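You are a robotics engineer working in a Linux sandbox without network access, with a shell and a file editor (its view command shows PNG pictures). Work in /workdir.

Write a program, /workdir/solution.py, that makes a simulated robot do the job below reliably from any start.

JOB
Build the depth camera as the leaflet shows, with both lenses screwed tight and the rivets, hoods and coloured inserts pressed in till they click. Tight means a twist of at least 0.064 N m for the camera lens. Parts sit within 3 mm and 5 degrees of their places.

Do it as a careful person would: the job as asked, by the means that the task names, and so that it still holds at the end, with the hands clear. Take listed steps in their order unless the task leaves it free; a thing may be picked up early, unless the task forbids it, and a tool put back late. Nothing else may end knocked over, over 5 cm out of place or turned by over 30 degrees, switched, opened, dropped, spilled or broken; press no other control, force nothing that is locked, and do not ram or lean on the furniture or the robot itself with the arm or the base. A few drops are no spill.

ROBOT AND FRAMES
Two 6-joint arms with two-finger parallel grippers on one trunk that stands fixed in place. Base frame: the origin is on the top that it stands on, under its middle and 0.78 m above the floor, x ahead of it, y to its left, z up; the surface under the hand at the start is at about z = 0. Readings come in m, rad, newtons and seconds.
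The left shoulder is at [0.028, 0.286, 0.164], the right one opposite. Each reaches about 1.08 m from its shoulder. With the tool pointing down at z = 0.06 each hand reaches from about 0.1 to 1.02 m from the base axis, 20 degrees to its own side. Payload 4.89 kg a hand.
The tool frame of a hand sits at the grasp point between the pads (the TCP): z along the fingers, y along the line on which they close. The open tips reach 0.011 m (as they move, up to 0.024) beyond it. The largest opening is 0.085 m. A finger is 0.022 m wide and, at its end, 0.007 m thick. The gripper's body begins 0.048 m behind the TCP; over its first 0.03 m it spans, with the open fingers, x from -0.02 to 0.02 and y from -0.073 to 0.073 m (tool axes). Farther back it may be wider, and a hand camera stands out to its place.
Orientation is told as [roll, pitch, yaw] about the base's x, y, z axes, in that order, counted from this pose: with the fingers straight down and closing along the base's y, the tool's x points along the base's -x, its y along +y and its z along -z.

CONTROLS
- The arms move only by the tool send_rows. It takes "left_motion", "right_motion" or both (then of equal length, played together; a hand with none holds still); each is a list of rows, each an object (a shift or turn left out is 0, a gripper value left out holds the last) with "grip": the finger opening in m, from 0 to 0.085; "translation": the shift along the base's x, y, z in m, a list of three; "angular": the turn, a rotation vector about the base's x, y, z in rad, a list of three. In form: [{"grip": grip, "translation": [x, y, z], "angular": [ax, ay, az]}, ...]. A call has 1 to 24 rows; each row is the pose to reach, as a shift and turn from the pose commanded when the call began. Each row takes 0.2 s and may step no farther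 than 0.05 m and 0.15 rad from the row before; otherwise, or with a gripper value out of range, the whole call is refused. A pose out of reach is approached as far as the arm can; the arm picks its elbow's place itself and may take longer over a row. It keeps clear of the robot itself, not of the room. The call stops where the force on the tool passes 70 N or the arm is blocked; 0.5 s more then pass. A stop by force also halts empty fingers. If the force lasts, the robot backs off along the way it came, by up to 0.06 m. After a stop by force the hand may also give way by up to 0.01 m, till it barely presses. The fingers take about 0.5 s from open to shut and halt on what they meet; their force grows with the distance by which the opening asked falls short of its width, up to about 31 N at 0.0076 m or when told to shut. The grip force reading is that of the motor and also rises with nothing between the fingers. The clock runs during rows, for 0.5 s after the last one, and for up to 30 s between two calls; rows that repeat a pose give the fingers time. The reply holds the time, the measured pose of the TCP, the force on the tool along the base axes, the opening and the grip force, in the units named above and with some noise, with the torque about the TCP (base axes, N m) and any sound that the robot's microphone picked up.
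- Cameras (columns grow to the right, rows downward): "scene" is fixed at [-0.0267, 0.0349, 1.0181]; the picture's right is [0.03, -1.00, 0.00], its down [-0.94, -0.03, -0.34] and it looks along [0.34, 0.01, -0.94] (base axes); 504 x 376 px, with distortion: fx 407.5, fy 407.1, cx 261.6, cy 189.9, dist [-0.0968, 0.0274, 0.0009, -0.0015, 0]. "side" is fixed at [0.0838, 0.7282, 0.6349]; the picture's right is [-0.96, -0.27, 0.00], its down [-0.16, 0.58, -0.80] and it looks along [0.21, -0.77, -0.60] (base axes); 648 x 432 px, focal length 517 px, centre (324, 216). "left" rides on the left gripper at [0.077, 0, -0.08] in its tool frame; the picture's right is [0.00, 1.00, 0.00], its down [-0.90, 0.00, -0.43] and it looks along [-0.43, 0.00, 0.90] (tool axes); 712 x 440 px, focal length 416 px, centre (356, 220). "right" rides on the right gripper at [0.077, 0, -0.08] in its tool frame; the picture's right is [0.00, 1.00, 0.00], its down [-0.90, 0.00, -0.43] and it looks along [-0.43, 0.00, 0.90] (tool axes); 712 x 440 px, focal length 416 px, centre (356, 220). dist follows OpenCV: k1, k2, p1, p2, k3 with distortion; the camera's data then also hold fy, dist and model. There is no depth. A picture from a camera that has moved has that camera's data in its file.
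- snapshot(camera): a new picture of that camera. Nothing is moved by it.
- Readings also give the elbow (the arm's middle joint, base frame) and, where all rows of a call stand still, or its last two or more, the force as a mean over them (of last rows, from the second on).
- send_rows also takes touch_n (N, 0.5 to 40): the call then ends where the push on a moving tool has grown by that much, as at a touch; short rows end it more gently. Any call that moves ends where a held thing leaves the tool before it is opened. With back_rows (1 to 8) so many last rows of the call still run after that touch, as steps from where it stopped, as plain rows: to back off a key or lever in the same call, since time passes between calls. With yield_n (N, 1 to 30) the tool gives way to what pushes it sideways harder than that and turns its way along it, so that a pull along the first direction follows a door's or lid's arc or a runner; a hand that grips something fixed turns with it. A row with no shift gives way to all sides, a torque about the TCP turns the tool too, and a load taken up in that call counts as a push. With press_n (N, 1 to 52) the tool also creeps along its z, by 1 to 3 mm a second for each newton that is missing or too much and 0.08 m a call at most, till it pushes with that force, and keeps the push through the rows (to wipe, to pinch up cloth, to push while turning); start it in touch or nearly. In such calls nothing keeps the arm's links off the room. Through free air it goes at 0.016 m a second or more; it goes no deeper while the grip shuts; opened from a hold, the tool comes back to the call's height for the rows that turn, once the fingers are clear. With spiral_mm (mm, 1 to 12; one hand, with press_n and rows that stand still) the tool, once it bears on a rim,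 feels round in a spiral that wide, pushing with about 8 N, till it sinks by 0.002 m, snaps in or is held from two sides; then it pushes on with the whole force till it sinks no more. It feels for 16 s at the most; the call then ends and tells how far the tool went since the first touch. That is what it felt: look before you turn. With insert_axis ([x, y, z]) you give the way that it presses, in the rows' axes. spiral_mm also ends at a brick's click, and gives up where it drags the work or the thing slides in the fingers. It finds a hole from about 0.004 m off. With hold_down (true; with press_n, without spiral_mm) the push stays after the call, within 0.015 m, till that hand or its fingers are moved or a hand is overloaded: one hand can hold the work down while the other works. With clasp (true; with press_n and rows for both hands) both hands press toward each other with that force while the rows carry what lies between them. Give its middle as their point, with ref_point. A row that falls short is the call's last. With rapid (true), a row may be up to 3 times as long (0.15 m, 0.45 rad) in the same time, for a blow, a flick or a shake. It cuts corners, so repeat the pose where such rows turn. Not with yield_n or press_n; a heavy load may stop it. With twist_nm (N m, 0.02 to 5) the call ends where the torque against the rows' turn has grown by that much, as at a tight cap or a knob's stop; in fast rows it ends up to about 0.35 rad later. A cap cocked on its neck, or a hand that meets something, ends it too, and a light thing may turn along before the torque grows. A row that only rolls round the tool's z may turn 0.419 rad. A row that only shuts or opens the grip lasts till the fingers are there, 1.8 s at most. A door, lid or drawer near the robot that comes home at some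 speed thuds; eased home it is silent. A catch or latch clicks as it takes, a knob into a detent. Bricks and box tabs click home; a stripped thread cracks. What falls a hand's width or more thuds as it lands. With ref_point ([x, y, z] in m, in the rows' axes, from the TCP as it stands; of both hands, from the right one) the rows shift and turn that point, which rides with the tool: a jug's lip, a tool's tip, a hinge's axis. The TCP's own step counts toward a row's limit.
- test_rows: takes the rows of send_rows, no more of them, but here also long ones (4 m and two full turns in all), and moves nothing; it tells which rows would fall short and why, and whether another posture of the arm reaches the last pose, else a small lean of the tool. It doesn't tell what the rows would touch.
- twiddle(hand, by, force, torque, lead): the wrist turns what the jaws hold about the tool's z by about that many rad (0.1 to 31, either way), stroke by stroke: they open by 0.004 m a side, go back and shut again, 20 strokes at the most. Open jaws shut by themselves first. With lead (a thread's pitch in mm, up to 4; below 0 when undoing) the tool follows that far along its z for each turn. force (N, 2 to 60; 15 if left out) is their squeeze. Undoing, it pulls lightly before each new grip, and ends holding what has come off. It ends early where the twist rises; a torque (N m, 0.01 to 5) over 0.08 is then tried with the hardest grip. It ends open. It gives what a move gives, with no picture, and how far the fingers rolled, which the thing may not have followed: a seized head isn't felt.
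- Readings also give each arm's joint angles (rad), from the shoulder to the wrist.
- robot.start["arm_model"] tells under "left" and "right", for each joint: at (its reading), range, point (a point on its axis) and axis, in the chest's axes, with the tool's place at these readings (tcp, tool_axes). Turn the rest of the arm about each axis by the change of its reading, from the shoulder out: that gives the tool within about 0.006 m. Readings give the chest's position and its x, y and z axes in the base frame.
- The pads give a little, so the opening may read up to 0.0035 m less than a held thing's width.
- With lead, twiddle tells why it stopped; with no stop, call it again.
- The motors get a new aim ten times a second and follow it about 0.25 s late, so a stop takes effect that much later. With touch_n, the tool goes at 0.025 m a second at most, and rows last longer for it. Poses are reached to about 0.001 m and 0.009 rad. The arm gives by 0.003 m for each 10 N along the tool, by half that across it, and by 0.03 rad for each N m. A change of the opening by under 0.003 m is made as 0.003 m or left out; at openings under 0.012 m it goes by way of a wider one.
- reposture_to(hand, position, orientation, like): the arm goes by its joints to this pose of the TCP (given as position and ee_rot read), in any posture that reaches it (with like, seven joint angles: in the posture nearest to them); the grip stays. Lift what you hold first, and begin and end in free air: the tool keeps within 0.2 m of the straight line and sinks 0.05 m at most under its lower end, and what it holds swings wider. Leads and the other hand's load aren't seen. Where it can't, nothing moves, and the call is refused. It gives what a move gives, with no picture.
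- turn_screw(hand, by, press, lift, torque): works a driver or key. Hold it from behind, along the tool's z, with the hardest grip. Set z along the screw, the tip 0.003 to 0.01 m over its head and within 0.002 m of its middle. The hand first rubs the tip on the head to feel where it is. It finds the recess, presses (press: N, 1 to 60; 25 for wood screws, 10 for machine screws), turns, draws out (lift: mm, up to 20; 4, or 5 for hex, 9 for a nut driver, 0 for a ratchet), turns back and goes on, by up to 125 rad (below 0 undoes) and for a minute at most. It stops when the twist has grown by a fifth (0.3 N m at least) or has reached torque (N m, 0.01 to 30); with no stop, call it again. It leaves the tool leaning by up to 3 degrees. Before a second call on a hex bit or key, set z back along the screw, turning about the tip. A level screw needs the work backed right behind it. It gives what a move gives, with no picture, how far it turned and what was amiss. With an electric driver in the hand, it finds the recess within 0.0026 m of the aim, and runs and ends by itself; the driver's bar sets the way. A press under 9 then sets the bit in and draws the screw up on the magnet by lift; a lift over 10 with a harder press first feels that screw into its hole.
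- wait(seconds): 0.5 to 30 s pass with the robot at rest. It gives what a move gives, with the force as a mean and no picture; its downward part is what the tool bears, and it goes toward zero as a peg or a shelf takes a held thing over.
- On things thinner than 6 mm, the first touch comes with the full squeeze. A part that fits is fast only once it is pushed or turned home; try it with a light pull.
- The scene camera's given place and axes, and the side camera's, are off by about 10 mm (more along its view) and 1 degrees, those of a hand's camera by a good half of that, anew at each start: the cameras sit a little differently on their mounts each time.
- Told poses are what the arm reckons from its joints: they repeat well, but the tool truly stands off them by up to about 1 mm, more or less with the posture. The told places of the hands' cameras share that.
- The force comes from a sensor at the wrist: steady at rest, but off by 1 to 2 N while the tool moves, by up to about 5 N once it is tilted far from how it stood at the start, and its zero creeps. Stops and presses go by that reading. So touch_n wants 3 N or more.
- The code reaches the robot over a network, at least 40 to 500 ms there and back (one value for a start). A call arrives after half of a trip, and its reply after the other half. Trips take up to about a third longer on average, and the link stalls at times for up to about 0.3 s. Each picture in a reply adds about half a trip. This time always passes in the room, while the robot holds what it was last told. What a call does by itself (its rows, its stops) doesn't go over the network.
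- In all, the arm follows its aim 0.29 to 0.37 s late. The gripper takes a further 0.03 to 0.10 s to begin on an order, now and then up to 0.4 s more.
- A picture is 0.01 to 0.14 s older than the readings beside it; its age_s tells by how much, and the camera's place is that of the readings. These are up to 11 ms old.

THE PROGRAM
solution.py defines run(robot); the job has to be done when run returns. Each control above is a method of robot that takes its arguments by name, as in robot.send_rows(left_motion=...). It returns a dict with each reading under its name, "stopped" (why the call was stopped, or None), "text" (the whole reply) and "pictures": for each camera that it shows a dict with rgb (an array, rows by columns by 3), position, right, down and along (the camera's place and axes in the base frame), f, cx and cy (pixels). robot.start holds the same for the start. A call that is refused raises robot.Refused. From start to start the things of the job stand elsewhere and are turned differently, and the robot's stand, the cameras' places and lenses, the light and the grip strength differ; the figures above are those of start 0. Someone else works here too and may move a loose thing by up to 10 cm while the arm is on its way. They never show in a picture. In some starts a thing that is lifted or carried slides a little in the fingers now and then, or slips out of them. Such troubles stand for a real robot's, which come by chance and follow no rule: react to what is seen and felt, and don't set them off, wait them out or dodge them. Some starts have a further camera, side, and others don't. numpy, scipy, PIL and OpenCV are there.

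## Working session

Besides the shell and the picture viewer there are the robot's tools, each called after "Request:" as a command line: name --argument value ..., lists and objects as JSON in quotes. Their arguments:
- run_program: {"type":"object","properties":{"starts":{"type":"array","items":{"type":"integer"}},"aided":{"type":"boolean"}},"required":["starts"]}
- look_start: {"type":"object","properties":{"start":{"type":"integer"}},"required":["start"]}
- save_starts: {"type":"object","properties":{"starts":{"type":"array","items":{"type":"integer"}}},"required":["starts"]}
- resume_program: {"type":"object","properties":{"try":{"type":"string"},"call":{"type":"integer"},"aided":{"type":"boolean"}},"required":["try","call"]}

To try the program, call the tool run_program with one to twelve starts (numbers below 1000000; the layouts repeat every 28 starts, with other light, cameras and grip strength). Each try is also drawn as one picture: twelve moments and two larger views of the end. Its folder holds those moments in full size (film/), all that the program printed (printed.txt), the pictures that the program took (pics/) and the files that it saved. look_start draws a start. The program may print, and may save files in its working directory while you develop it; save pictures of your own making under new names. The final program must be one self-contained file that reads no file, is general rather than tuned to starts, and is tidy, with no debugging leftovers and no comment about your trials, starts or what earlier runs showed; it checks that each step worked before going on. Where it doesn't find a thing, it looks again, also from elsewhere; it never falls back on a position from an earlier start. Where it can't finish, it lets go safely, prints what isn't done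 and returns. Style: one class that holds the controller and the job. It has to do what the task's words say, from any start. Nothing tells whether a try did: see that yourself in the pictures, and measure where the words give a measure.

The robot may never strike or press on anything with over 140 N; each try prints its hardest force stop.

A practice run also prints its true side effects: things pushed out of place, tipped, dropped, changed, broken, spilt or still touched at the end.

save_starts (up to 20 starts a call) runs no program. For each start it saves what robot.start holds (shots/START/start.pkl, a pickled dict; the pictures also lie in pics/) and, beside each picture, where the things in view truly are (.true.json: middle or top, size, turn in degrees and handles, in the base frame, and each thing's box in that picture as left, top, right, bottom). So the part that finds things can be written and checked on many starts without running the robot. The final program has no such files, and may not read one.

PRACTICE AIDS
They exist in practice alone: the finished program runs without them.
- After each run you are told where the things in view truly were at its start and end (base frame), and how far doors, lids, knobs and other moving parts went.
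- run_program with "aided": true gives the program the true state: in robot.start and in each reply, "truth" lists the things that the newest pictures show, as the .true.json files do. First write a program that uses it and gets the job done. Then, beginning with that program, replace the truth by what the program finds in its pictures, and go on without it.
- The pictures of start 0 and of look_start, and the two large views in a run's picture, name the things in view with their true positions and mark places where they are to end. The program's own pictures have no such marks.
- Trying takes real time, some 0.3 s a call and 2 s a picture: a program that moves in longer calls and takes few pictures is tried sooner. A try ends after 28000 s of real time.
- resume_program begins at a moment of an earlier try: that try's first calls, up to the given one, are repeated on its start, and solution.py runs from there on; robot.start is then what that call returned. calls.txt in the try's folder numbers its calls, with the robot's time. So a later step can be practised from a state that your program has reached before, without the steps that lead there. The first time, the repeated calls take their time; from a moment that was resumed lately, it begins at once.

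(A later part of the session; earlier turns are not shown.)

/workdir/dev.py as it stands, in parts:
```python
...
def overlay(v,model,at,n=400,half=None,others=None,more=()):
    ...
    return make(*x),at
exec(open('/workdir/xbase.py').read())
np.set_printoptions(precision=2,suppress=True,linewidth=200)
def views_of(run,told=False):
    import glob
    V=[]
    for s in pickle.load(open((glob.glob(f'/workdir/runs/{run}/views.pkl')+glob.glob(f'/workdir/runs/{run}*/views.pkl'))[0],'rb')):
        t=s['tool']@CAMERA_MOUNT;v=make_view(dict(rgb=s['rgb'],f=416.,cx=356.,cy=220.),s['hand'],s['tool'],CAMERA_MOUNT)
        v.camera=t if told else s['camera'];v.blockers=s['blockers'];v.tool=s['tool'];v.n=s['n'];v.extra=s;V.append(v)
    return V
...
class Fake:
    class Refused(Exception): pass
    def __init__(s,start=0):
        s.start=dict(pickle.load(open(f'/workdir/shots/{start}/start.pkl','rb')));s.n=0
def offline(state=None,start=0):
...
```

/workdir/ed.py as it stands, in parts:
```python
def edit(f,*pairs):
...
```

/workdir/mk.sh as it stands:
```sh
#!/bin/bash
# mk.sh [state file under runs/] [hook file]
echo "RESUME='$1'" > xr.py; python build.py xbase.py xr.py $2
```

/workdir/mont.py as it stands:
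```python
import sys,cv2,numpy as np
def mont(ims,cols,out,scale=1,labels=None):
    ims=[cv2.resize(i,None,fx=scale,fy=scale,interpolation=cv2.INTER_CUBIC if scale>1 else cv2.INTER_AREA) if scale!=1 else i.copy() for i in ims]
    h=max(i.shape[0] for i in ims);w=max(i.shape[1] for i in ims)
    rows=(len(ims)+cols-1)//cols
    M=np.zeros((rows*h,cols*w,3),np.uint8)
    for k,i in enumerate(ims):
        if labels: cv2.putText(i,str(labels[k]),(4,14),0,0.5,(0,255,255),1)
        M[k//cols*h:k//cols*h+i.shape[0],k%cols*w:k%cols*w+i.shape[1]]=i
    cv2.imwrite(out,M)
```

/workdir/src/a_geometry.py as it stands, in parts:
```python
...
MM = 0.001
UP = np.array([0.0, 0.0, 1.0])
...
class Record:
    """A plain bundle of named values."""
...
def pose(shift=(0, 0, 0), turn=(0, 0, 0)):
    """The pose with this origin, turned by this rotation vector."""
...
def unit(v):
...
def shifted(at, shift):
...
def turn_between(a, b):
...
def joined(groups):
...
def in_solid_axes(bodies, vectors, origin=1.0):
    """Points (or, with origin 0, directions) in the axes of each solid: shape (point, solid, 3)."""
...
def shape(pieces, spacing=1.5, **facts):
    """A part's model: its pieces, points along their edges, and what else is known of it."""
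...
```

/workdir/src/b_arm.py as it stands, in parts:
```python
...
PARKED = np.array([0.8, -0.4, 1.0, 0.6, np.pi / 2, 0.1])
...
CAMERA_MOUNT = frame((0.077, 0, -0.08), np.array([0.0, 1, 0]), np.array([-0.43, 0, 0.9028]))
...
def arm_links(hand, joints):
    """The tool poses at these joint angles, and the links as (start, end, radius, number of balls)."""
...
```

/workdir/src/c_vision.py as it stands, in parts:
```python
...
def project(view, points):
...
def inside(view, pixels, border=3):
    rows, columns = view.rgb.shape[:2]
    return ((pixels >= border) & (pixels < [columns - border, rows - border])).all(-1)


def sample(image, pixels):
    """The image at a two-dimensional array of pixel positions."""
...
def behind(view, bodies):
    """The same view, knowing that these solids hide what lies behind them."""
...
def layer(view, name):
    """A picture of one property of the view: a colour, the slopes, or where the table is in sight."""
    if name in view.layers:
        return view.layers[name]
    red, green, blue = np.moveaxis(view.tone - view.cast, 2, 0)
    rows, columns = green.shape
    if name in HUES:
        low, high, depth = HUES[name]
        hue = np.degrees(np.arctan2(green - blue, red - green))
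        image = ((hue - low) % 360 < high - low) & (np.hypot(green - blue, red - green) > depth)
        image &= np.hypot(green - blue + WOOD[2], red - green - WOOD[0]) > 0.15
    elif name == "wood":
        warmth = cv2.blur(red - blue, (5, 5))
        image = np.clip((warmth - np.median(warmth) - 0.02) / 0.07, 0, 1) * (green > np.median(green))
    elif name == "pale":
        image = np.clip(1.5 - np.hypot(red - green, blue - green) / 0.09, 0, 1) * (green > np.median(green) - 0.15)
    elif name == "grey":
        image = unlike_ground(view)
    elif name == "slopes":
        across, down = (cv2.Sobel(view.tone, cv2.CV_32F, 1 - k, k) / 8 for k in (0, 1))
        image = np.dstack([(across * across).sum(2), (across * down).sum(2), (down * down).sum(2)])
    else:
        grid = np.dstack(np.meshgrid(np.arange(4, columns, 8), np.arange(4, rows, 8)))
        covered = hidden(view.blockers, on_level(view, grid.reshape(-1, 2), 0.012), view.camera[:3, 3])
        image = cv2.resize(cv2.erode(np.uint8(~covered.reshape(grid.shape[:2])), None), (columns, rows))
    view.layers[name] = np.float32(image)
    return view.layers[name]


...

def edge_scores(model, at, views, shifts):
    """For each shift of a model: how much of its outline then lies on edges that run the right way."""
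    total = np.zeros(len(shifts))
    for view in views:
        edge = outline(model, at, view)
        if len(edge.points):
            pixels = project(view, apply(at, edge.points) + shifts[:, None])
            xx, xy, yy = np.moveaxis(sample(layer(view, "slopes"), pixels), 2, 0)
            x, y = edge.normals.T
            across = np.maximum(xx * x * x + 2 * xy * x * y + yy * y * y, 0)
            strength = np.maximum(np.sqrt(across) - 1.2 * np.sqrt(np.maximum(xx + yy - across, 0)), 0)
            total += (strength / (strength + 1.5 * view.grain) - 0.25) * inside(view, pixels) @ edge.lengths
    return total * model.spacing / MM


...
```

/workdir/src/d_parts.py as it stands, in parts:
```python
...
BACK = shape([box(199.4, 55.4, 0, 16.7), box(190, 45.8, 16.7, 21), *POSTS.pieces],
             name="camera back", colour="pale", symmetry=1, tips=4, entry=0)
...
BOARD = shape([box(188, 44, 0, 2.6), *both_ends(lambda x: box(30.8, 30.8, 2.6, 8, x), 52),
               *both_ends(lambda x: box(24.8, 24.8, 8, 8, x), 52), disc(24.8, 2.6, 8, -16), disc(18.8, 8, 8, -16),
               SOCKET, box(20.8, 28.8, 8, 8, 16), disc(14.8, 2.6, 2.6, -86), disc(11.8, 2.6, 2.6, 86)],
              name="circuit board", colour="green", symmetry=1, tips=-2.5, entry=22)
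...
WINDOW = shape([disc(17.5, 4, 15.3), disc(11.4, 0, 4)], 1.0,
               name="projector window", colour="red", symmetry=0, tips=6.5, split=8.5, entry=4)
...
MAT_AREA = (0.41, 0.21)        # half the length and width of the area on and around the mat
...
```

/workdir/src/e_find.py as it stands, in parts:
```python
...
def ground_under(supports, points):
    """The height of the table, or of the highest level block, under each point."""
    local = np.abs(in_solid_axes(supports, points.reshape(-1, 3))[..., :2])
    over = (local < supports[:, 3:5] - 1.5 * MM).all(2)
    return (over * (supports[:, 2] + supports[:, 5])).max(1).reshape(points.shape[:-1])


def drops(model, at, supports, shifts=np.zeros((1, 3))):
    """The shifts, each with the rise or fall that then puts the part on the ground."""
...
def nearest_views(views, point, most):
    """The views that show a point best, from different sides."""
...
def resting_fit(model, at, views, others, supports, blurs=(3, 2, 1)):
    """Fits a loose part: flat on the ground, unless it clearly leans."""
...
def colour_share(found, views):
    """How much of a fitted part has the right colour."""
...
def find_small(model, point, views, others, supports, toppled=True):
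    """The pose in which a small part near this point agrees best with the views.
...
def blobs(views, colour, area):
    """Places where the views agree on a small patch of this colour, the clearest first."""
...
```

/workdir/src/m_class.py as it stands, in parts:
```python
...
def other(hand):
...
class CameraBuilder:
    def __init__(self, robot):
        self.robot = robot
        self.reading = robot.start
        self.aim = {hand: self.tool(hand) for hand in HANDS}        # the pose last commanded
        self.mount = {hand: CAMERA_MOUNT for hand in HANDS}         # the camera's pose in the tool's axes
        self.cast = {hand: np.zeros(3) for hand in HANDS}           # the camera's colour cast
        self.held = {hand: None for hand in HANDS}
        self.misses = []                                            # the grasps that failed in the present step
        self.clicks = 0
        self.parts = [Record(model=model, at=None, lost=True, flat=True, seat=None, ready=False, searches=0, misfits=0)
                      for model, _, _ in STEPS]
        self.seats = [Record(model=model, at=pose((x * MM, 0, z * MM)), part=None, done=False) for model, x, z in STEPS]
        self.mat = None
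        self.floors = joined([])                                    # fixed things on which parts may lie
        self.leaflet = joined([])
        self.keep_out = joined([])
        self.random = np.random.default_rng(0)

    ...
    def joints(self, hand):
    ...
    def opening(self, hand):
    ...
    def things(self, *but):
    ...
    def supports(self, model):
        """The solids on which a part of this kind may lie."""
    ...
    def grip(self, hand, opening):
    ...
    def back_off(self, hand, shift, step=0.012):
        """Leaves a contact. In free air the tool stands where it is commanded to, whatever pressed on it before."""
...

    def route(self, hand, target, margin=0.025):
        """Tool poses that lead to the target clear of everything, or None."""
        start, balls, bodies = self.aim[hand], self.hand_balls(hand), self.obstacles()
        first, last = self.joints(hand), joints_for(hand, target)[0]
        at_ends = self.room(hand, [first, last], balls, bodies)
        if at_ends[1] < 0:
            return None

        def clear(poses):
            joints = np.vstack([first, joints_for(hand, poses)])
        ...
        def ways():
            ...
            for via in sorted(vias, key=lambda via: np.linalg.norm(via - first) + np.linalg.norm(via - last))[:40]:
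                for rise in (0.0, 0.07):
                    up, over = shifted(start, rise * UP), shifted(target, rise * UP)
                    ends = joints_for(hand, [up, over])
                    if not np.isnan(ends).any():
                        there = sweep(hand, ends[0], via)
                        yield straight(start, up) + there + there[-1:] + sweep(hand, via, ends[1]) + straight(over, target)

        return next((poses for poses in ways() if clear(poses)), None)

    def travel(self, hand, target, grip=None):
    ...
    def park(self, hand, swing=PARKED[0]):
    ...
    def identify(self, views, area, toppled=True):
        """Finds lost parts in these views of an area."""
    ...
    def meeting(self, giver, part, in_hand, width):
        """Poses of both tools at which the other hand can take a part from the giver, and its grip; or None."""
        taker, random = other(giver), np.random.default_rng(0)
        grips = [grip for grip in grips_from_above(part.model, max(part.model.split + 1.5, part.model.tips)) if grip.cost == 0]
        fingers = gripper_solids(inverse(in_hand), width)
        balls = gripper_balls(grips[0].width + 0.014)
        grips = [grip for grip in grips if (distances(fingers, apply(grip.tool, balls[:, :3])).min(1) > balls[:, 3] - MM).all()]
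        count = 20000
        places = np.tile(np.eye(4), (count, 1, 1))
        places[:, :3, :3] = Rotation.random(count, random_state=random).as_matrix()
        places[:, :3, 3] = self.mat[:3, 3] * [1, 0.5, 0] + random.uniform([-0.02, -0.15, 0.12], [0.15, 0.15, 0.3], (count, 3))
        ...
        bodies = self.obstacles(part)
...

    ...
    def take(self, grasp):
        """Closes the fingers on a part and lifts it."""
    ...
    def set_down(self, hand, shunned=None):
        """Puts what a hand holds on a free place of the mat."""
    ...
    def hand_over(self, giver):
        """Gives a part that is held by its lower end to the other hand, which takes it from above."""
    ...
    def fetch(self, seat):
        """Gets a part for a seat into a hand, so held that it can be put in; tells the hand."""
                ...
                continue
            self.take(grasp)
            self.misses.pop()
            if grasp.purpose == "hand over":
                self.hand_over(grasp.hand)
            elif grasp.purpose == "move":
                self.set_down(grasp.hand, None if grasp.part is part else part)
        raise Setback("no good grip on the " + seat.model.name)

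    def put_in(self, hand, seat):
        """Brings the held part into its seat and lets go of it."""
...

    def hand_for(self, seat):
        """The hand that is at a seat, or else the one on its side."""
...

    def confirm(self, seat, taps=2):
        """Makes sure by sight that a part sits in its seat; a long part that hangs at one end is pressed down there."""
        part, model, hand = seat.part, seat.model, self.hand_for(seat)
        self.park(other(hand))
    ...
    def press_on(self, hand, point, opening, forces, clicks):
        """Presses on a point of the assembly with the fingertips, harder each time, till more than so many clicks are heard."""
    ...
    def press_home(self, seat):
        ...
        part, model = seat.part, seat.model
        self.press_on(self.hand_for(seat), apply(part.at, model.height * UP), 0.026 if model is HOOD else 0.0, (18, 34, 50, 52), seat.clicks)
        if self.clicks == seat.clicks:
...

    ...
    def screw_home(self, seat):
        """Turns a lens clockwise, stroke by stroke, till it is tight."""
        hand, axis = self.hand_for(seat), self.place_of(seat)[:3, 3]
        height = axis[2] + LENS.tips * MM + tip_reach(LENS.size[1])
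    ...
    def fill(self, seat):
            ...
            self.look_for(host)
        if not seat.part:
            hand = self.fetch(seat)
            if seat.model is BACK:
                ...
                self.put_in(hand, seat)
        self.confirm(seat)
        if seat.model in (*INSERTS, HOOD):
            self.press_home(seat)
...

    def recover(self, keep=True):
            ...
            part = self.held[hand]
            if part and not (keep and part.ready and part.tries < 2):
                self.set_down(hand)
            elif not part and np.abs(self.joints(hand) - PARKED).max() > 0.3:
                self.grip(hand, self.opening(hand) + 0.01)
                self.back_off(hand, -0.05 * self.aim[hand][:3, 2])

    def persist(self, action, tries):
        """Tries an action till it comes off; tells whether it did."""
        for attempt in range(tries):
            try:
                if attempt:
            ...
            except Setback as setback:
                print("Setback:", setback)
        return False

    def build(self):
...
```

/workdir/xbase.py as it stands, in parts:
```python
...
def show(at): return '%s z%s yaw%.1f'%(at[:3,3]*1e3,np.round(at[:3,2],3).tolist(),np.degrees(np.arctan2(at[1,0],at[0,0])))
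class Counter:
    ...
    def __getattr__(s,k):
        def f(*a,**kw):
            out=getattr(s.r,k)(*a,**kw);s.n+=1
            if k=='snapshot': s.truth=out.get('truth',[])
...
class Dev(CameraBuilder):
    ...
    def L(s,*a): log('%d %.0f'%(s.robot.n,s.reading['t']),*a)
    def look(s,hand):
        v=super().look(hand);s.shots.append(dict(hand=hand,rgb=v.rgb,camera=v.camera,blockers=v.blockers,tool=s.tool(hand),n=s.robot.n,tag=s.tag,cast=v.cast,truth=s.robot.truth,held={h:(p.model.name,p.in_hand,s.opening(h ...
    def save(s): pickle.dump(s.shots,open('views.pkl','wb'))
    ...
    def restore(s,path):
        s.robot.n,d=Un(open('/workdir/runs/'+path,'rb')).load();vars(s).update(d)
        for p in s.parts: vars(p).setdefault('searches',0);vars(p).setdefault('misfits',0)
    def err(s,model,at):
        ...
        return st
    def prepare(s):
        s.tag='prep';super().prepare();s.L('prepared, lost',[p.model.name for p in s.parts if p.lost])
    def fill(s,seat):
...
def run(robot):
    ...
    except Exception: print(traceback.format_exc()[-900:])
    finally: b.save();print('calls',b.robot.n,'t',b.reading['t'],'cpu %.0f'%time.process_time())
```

```bash
cd /workdir && cp -r src src_041 && cat > e1.py <<'E'
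from ed import edit
edit('src/c_vision.py',
('''    if name in view.layers:
        return view.layers[name]
''','''    if name in view.layers:
        return view.layers[name]
    view.layers = {kept: image for kept, image in view.layers.items() if "open" in (kept, name)}
'''),
('"""A picture of one property of the view: a colour, the slopes, or where the table is in sight."""',
 '"""A picture of one property of the view: a colour, or where the table is in sight ("open")."""'),
('''    elif name == "slopes":
        across, down = (cv2.Sobel(view.tone, cv2.CV_32F, 1 - k, k) / 8 for k in (0, 1))
        image = np.dstack([(across * across).sum(2), (across * down).sum(2), (down * down).sum(2)])
''',''),
('''    view.layers[name] = np.float32(image)
''','''    view.layers[name] = image if name == "open" else np.float32(image)
'''),
('''def edge_scores(''','''def slopes_at(view, pixels):
    """The products of the picture's slopes to the right and downward, at a two-dimensional array of pixels."""
    size = np.array(view.tone.shape[1::-1])
    low = np.clip([pixels[..., 0].min() - 2, pixels[..., 1].min() - 2], 0, size - 3).astype(int)
    high = np.clip([pixels[..., 0].max() + 3, pixels[..., 1].max() + 3], low + 3, size).astype(int)
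    across, down = (cv2.Sobel(view.tone[low[1]:high[1], low[0]:high[0]], cv2.CV_32F, 1 - k, k) / 8 for k in (0, 1))
    products = np.dstack([np.einsum("ijk,ijk->ij", a, b) for a, b in ((across, across), (across, down), (down, down))])
    return np.moveaxis(sample(products, pixels - low), 2, 0)


def edge_scores('''),
('np.moveaxis(sample(layer(view, "slopes"), pixels), 2, 0)','slopes_at(view, pixels)'),
('''    return ((pixels >= border) & (pixels < [columns - border, rows - border])).all(-1)
''','''    x, y = pixels[..., 0], pixels[..., 1]
    return (x >= border) & (y >= border) & (x < columns - border) & (y < rows - border)
'''),
)
edit('src/e_find.py',
('''    local = np.abs(in_solid_axes(supports, points.reshape(-1, 3))[..., :2])
    over = (local < supports[:, 3:5] - 1.5 * MM).all(2)
    return (over * (supports[:, 2] + supports[:, 5])).max(1).reshape(points.shape[:-1])
''','''    flat = points.reshape(-1, 3)
    heights, spread = np.zeros(len(flat)), np.linalg.norm(flat - flat[0], axis=1).max()
    for block in supports:
        local = np.abs(in_solid_axes(block[None], flat[:1])[0, 0, :2])
        if (local < block[3:5] + spread).all():
            local = np.abs(in_solid_axes(block[None], flat)[:, 0])
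            over = (local[:, 0] < block[3] - 1.5 * MM) & (local[:, 1] < block[4] - 1.5 * MM)
            heights = np.maximum(heights, over * (block[2] + block[5]))
    return heights.reshape(points.shape[:-1])
'''))
edit('src/m_class.py',
('''    def route(self, hand, target, margin=0.025):
''','''    def in_reach(self, hand, poses):
        """Asks the robot, which keeps clear of itself, whether it would take a tool all the way through these poses."""
        start, rows, last = self.aim[hand], [], np.zeros(3)
        for at in poses[::-(len(poses) // 24 + 1)][::-1]:
            turn = turn_between(start, at)
            last = min((turn, turn - 2 * np.pi * unit(turn)), key=lambda one: np.linalg.norm(one - last))
            rows.append({"translation": (at[:3, 3] - start[:3, 3]).tolist(), "angular": last.tolist()})
        try:
            return "fall short" not in self.robot.test_rows(**{hand + "_motion": rows})["text"]
        except self.robot.Refused:
            return False

    def route(self, hand, target, margin=0.025):
'''),
("        return next((poses for poses in ways() if clear(poses)), None)\n",
 "        return next((poses for poses in itertools.islice(filter(clear, ways()), 8) if self.in_reach(hand, poses)), None)\n"),
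('''            self.take(grasp)
            self.misses.pop()
            if grasp.purpose == "hand over":
                self.hand_over(grasp.hand)
            elif grasp.purpose == "move":
''','''            self.take(grasp)
            if grasp.purpose == "hand over":
                self.hand_over(grasp.hand)
            elif grasp.purpose == "move":
                self.misses.pop()
'''),
("# the grasps that failed in the present step","# the grasps tried in the present step"),
("taker, random = other(giver), np.random.default_rng(0)","taker, random = other(giver), np.random.default_rng(self.setbacks)"),
("        self.clicks = 0\n","        self.clicks = self.setbacks = 0\n"),
('''                print("Setback:", setback)
''','''                print("Setback:", setback)
                self.setbacks += 1
'''),
('''    def hand_for(self, seat):''','''    def confirm(''',''),
("part, model, hand = seat.part, seat.model, self.hand_for(seat)","part, model, hand = seat.part, seat.model, seat.hand"),
("self.press_on(self.hand_for(seat), apply","self.press_on(seat.hand, apply"),
("hand, axis = self.hand_for(seat), self.place_of","hand, axis = seat.hand, self.place_of"),
("part=None, done=False)","part=None, hand=None, done=False)"),
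('''        if not seat.part:
            hand = self.fetch(seat)''','''        self.confirm(seat)
''','''        if seat.part:
            seat.hand = other(seat.hand)        # takes over where the first did not finish
        elif seat.model is BACK:
            seat.hand = self.fetch(seat)
            part = self.held[seat.hand]
            self.set_down(seat.hand)
            part.seat, seat.part = seat, part
        else:
            seat.hand = self.fetch(seat)
            self.put_in(seat.hand, seat)
'''),
('''            if part and not (keep and part.ready and part.tries < 2):
                self.set_down(hand)
            elif''','''    def persist(''','''            if part and not (keep and part.ready and part.tries < 2):
                if self.route(other(hand), arm_links(other(hand), PARKED)[0][0]):
                    self.park(other(hand))
                self.set_down(hand)
            elif not part and np.abs(self.joints(hand) - PARKED).max() > 0.3:
                back = -0.05 * self.aim[hand][:3, 2]
                self.grip(hand, self.opening(hand) + 0.01)
                self.back_off(hand, back if self.in_reach(hand, [shifted(self.aim[hand], back)]) else 0.03 * UP)

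'''),
)
edit('dev.py',("    def __init__(s,start=0):\n","    def test_rows(s,**k): return {'text':''}\n    def __init__(s,start=0):\n"))
edit('xbase.py',
("        for p in s.parts: vars(p)","        for q in s.seats: vars(q).setdefault('hand','left')\n        for p in s.parts: vars(p)"),
("out=getattr(s.r,k)(*a,**kw);s.n+=1","out=getattr(s.r,k)(*a,**kw);s.n+=1;s.last=out"),
("    def prepare(s):\n","""    def in_reach(s,h,poses):
        r=super().in_reach(h,poses)
        if not r: s.L('     vetoed',h[0],len(poses),poses[-1][:3,3]*1e3,re.sub(r'.*fall short: ','',s.robot.last['text'])[:110])
        return r
    def prepare(s):
"""),
("rgb=v.rgb,camera","png=cv2.imencode('.png',v.rgb,[cv2.IMWRITE_PNG_COMPRESSION,1])[1],camera"),
("print('calls',b.robot.n,'t',b.reading['t'],'cpu %.0f'%time.process_time())","print('cpu %.0f MB %d'%(time.process_time(),__import__('resource').getrusage(0).ru_maxrss/1024))"))
edit('dev.py',("        t=s['tool']@CAMERA_MOUNT;","        if 'png' in s: s['rgb']=cv2.imdecode(s['png'],1)\n        t=s['tool']@CAMERA_MOUNT;"))
E
python e1.py; python t.py >/dev/null; cat > t.py <<'E'
from dev import *
b=offline('041_start100/state_0.pkl');V=views_of('041_start100');V=[v for v in V if v.extra['tag']=='prep'][2:]
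import gc;gc.collect()
import tracemalloc;tracemalloc.start()
old=[p.at for p in b.parts]
for v in V: v.cast=v.extra['cast'];v.mat=b.mat
for p in b.parts:
    if p.model is not BOARD: p.at=None;p.lost=True
t=time.time()
b.identify(V,Record(at=b.mat,half=MAT_AREA),toppled=False)
print(tracemalloc.get_traced_memory(),time.time()-t,[p.lost or round(1e3*np.linalg.norm(p.at[:3,3]-a[:3,3]),1) for p,a in zip(b.parts,old)])
E
python t.py; tail -3 runs/042_start101/calls.txt; ./mk.sh 041_start101/state_7.pkl
```

```text
(30024153, 100886577) 56.668627977371216 [np.float64(0.5), np.float64(0.0), np.float64(0.1), np.float64(0.4), np.float64(0.0), np.float64(2.3), np.float64(0.2), np.float64(0.0), np.float64(0.0), True, np.float64(0.0), np.float64(0.0), np.float64(0.0), np.float64(415.6), np.float64(415.7)]
377 736.7 s test_rows
378 736.9 s test_rows
379 737.1 s test_rows
2053 lines
```

```bash
cd /workdir && grep "prepared" runs/041*/log.txt | cut -c1-90; cat > t.py <<'E'
from dev import *
b=offline('041_start100/state_0.pkl');V=views_of('041_start100');V=[v for v in V if v.extra['tag']=='prep'][2:]
for v in V: v.cast=v.extra['cast'];v.mat=b.mat
w=b.parts[9];print(w.lost,show(w.at))
known=joined([b.floors[1:],b.things(w)])
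area=Record(at=b.mat,half=MAT_AREA)
for p in blobs([behind(v,known) for v in V],'red',area):
    f=find_small(WINDOW,p,V,known,b.supports(WINDOW));print(p*1e3,show(f.at),f.share,f.merit)
pt=np.array([0.315,0.115,0.014])
for v in nearest_views(V,pt,6):
    x,y=project(v,pt).astype(int);print(v.rgb[y,x],layer(v,'red')[y-3:y+4,x-3:x+4].mean(),layer(v,'orange')[y-3:y+4,x-3:x+4].mean(),v.cast)
E
python t.py
```

```text
runs/041_start100/log.txt:51 108 prepared, lost []
runs/041_start101/log.txt:51 104 prepared, lost []
runs/041_start103/log.txt:51 108 prepared, lost []
runs/041_start104/log.txt:50 101 prepared, lost []
runs/041_start105/log.txt:51 105 prepared, lost []
runs/041_start106/log.txt:51 105 prepared, lost []
runs/041_start107/log.txt:50 101 prepared, lost []
runs/041_start108/log.txt:51 102 prepared, lost []
False [314.39 114.99   5.74] z[-0.0, -0.0, 1.0] yaw-0.0
[313.35 116.29  13.  ] [312.67 115.72  20.45] z[0.0, 0.0, -1.0] yaw-0.0 0.33156986157741813 -0.5422394176529943
[119   5   2] 1.0 0.0 [-0.02  0.   -0.  ]
[181  17  10] 1.0 0.0 [ 0.02  0.   -0.01]
[158  15  12] 1.0 0.0 [-0.02  0.   -0.  ]
[229  70  66] 1.0 0.0 [ 0.02  0.   -0.01]
[202  32  28] 1.0 0.0 [ 0.02  0.   -0.01]
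[146  33  31] 1.0 0.0 [-0.02  0.   -0.  ]
```

```bash
cd /workdir && cat > t.py <<'E'
from dev import *
b=offline('041_start100/state_0.pkl');V=views_of('041_start100');V=[v for v in V if v.extra['tag']=='prep'][2:]
for v in V: v.cast=v.extra['cast'];v.mat=b.mat
w=b.parts[9];known=joined([b.floors[1:],b.things(w)])
pt=np.array([0.31335,0.11629,0.013]);nv=nearest_views(V,pt,6)
f=resting_fit(WINDOW,w.at,nv,known,b.supports(WINDOW));print(show(f.at),f.share,f.merit,colour_share(f,nv))
at=shifted(pose(-WINDOW.middle),pt);print(drops(WINDOW,at,b.supports(WINDOW)))
print([t for t in V[-1].extra['truth'] if 'window' in t['name']])
cv2.imwrite('view/a.png',np.hstack([overlay(v,WINDOW,w.at,200,30) for v in nv]))
E
python t.py; grep -A1 "checkpoint 9" runs/041_start100/log.txt
```

```text
[313.75 117.84   5.31] z[0.0, -0.0, 1.0] yaw0.2 0.27026825264586785 -1.8711135904315188 0.8077662499209024
[[0. 0. 0.]]
[{'name': 'projector window', 'centre': [0.315, 0.115, 0.014], 'size': [0.018, 0.018, 0.016], 'yaw': -2.0, 'tilt': 0, 'foot_top_z': [0.006, 0.022]}]
436 878 == checkpoint 9
443 889   inspect l projector window flat share 0.79 moved [0.2 0.3 0.4] err[-0.4  0.3 -0.2] tilt 0/0
```

View /workdir/view/a.png

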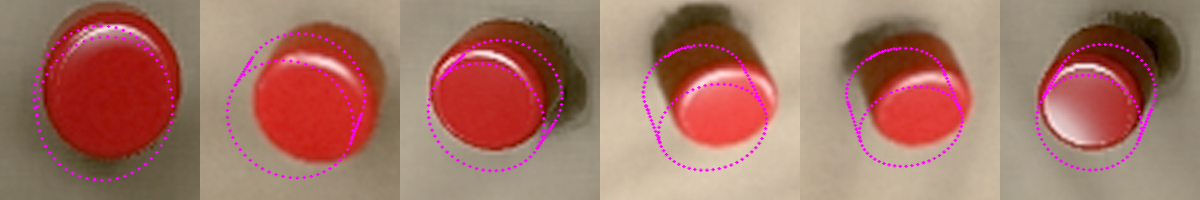

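```bash
cd /workdir; ls; wc -l src/*.py; cat treg.py; cat t.py; cat dev.py
```

```text
an_probe.py
build.py
cal0.py
cal1.py
cal_004.npy
cal_004b.npy
det.py
dev.py
e1.py
ed.py
geo.py
kin0.py
lg.sh
log.txt
m1.py
m_class_old.txt
m_class_v1.txt
mk.sh
mont.py
mounts.pkl
names.py
pics
runs
shots
solution.py
src
src_031
src_041
start0
t.py
t1.py
t2.py
treg.py
truthtab.py
view
x2.py
x3.py
x4.py
x5.py
x6.py
x7.py
xbase.py
xh.py
xlib.py
xr.py
   166 src/a_geometry.py
   140 src/b_arm.py
   241 src/c_vision.py
   154 src/d_parts.py
   256 src/e_find.py
   975 src/m_class.py
     4 src/z_run.py
  1936 total
from dev import *
import multiprocessing as mp
def one(run):
    b=offline(run+'/state_0.pkl');V=views_of(run)
    V=[v for v in V if v.extra['tag']=='prep']
    while len(V) and np.allclose(V[0].camera,V[0].tool@CAMERA_MOUNT): V=V[1:]
    for v in V: v.cast=v.extra['cast'];v.mat=b.mat
    T={}
    for v in V:
        for t in v.extra['truth']: T[(t['name'],)+tuple(np.round(t['centre'],2))]=t
    for p in b.parts:
        if p.model is not BOARD: p.at=None;p.lost=True
    t0=time.process_time();b.identify(V,Record(at=b.mat,half=MAT_AREA),toppled=False);out=[]
    for p in b.parts:
        if p.lost: out.append('LOST '+p.model.name);continue
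        c=apply(p.at,p.model.middle);C=[t for t in T.values() if t['name']==p.model.name]
        if not C: continue
        t=min(C,key=lambda t:np.linalg.norm(c-t['centre']));e=np.linalg.norm(c-t['centre']);tl=np.degrees(np.arccos(np.clip(p.at[2,2],-1,1)))
        if e>0.004 or abs(tl-t['tilt'])>15: out.append('%s %.0fmm %.0f/%d'%(p.model.name,e*1e3,tl,t['tilt']))
    return '%s cpu %.0f %s'%(run,time.process_time()-t0,out)
runs=[f.split('/')[-2] for f in sorted(glob.glob('runs/0[3-9]*/views.pkl')) if os.path.exists(f.replace('views','state_0')) and f.split('/')[-2]>='035']
runs=[r for r in runs if len(sys.argv)<3 or r in sys.argv[2:]]
with mp.Pool(int(sys.argv[1])) as P:
    for r in P.imap(one,runs): print(r,flush=True)
from dev import *
b=offline('041_start100/state_0.pkl');V=views_of('041_start100');V=[v for v in V if v.extra['tag']=='prep'][2:]
for v in V: v.cast=v.extra['cast'];v.mat=b.mat
w=b.parts[9];known=joined([b.floors[1:],b.things(w)])
pt=np.array([0.31335,0.11629,0.013]);nv=nearest_views(V,pt,6)
f=resting_fit(WINDOW,w.at,nv,known,b.supports(WINDOW));print(show(f.at),f.share,f.merit,colour_share(f,nv))
at=shifted(pose(-WINDOW.middle),pt);print(drops(WINDOW,at,b.supports(WINDOW)))
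print([t for t in V[-1].extra['truth'] if 'window' in t['name']])
cv2.imwrite('view/a.png',np.hstack([overlay(v,WINDOW,w.at,200,30) for v in nv]))
import sys,pickle,time,glob
for f in sorted(glob.glob('/workdir/src/[a-y]_*.py')): exec(compile(open(f).read(),f,'exec'))
from mont import mont
np.set_printoptions(precision=3,suppress=True,linewidth=200)
def loadviews(run,cal):
    S=pickle.load(open(f'runs/{run}/shots.pkl','rb')); y=np.load(cal);V=[]
    for s in S:
        v=make_view(s,s['hand']);x=y[:6] if s['hand']=='left' else y[6:12]
        v.camera=v.told@pose(x[3:],x[:3]);v.tag=s['tag'];v.read=s['read'];v.truth=s['truth'];V.append(v)
    return V
def overlay(v,model,at,n=400,half=None,others=None,more=()):
    e=outline(model,at,v,others);c=project(v,apply(at,model.middle))
    half=half or model.radius*1.15*416/np.linalg.norm(apply(at,model.middle)-v.camera[:3,3])
    k=n/(2*half);u,w=np.meshgrid(np.arange(n),np.arange(n))
    im=cv2.remap(np.ascontiguousarray(v.rgb[...,::-1]),((u-n/2)/k+c[0]).astype('f4'),((w-n/2)/k+c[1]).astype('f4'),cv2.INTER_CUBIC)
    im=((im/255.)**0.65*255).astype('u1')
    for ee in [e]+[outline(m,a,v,others) for m,a in more]:
      for p in ee.pixels: cv2.circle(im,tuple((((p-c)*k+n/2)*8).astype(int)),8,(255,0,255),-1,cv2.LINE_AA,3)
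    return im
def dims(make,x,at,views,slack=(0.02,)*3+(0.3,)*3,its=6):
    x=np.array(x,float);x0=x.copy();e0=at
    for it in range(its):
        m=make(*x);r=fit(m,at,views,(3,1.5,1) if it==0 else (1.5,1),slack=slack);at=r.at
        J=[];G=[];W=[];blur=1.8 if it<2 else 0.9
        for v in views:
            e=outline(m,at,v)
            if not len(e.points): continue
            o,c=edge_peaks(v,e.pixels,e.normals,5);g,t=match_edges(o,c,np.zeros(len(o)),blur)
            S=edge_slopes(v,apply(at,e.points),e.normals,apply(at,m.middle));cols=[]
            P=np.array(m.pieces)[e.owners]
            for k in range(len(x)):
                y=x.copy();y[k]+=0.01;Q=np.array(make(*y).pieces)[e.owners]
                d=(Q[:,:3]+(e.points-P[:,:3])/(P[:,3:6]+1e-12)*Q[:,3:6]-e.points)/0.01
                cols.append((S[:,:3]*(d@at[:3,:3].T)).sum(1))
            J.append(np.c_[S,np.array(cols).T]);G.append(g);W.append(t*e.lengths)
        J=np.vstack(J);G=np.concatenate(G);W=np.concatenate(W)
        A=(J.T*W)@J+np.diag(np.r_[1/np.square(slack),np.ones(len(x))*0.5]);s=np.linalg.solve(A,(J.T*W)@G)
        x+=s[6:];pv=apply(at,m.middle);at=pose(pv+s[:3],s[3:6])@shifted(at,-pv)
    print(dict(zip(make.__code__.co_varnames,[float(a) for a in x.round(2)])),'share %.2f'%r.share,'at',at[:3,3]*1e3,'z',at[:3,2])
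    return make(*x),at
exec(open('/workdir/xbase.py').read())
np.set_printoptions(precision=2,suppress=True,linewidth=200)
def views_of(run,told=False):
    import glob
    V=[]
    for s in pickle.load(open((glob.glob(f'/workdir/runs/{run}/views.pkl')+glob.glob(f'/workdir/runs/{run}*/views.pkl'))[0],'rb')):
        if 'png' in s: s['rgb']=cv2.imdecode(s['png'],1)
        t=s['tool']@CAMERA_MOUNT;v=make_view(dict(rgb=s['rgb'],f=416.,cx=356.,cy=220.),s['hand'],s['tool'],CAMERA_MOUNT)
        v.camera=t if told else s['camera'];v.blockers=s['blockers'];v.tool=s['tool'];v.n=s['n'];v.extra=s;V.append(v)
    return V
def bgr(v,g=0.75): return ((v.rgb[...,::-1]/255.)**g*255).astype('u1')
class Fake:
    class Refused(Exception): pass
    def test_rows(s,**k): return {'text':''}
    def __init__(s,start=0):
        s.start=dict(pickle.load(open(f'/workdir/shots/{start}/start.pkl','rb')));s.n=0
def offline(state=None,start=0):
    b=Dev(Fake(start))
    if state: b.restore(state)
    return b
def put_arm(b,h,q,op=0.085):
    T=arm_links(h,q)[0][0];b.aim[h]=T
    b.reading[h+'_position']=T[:3,3];b.reading[h+'_ee_rot']=Rotation.from_matrix((T@POINTING_DOWN.T)[:3,:3]).as_euler('xyz');b.reading[h+'_joint angles']=np.insert(q,2,0);b.reading[h+'_gripper_width']=op
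```

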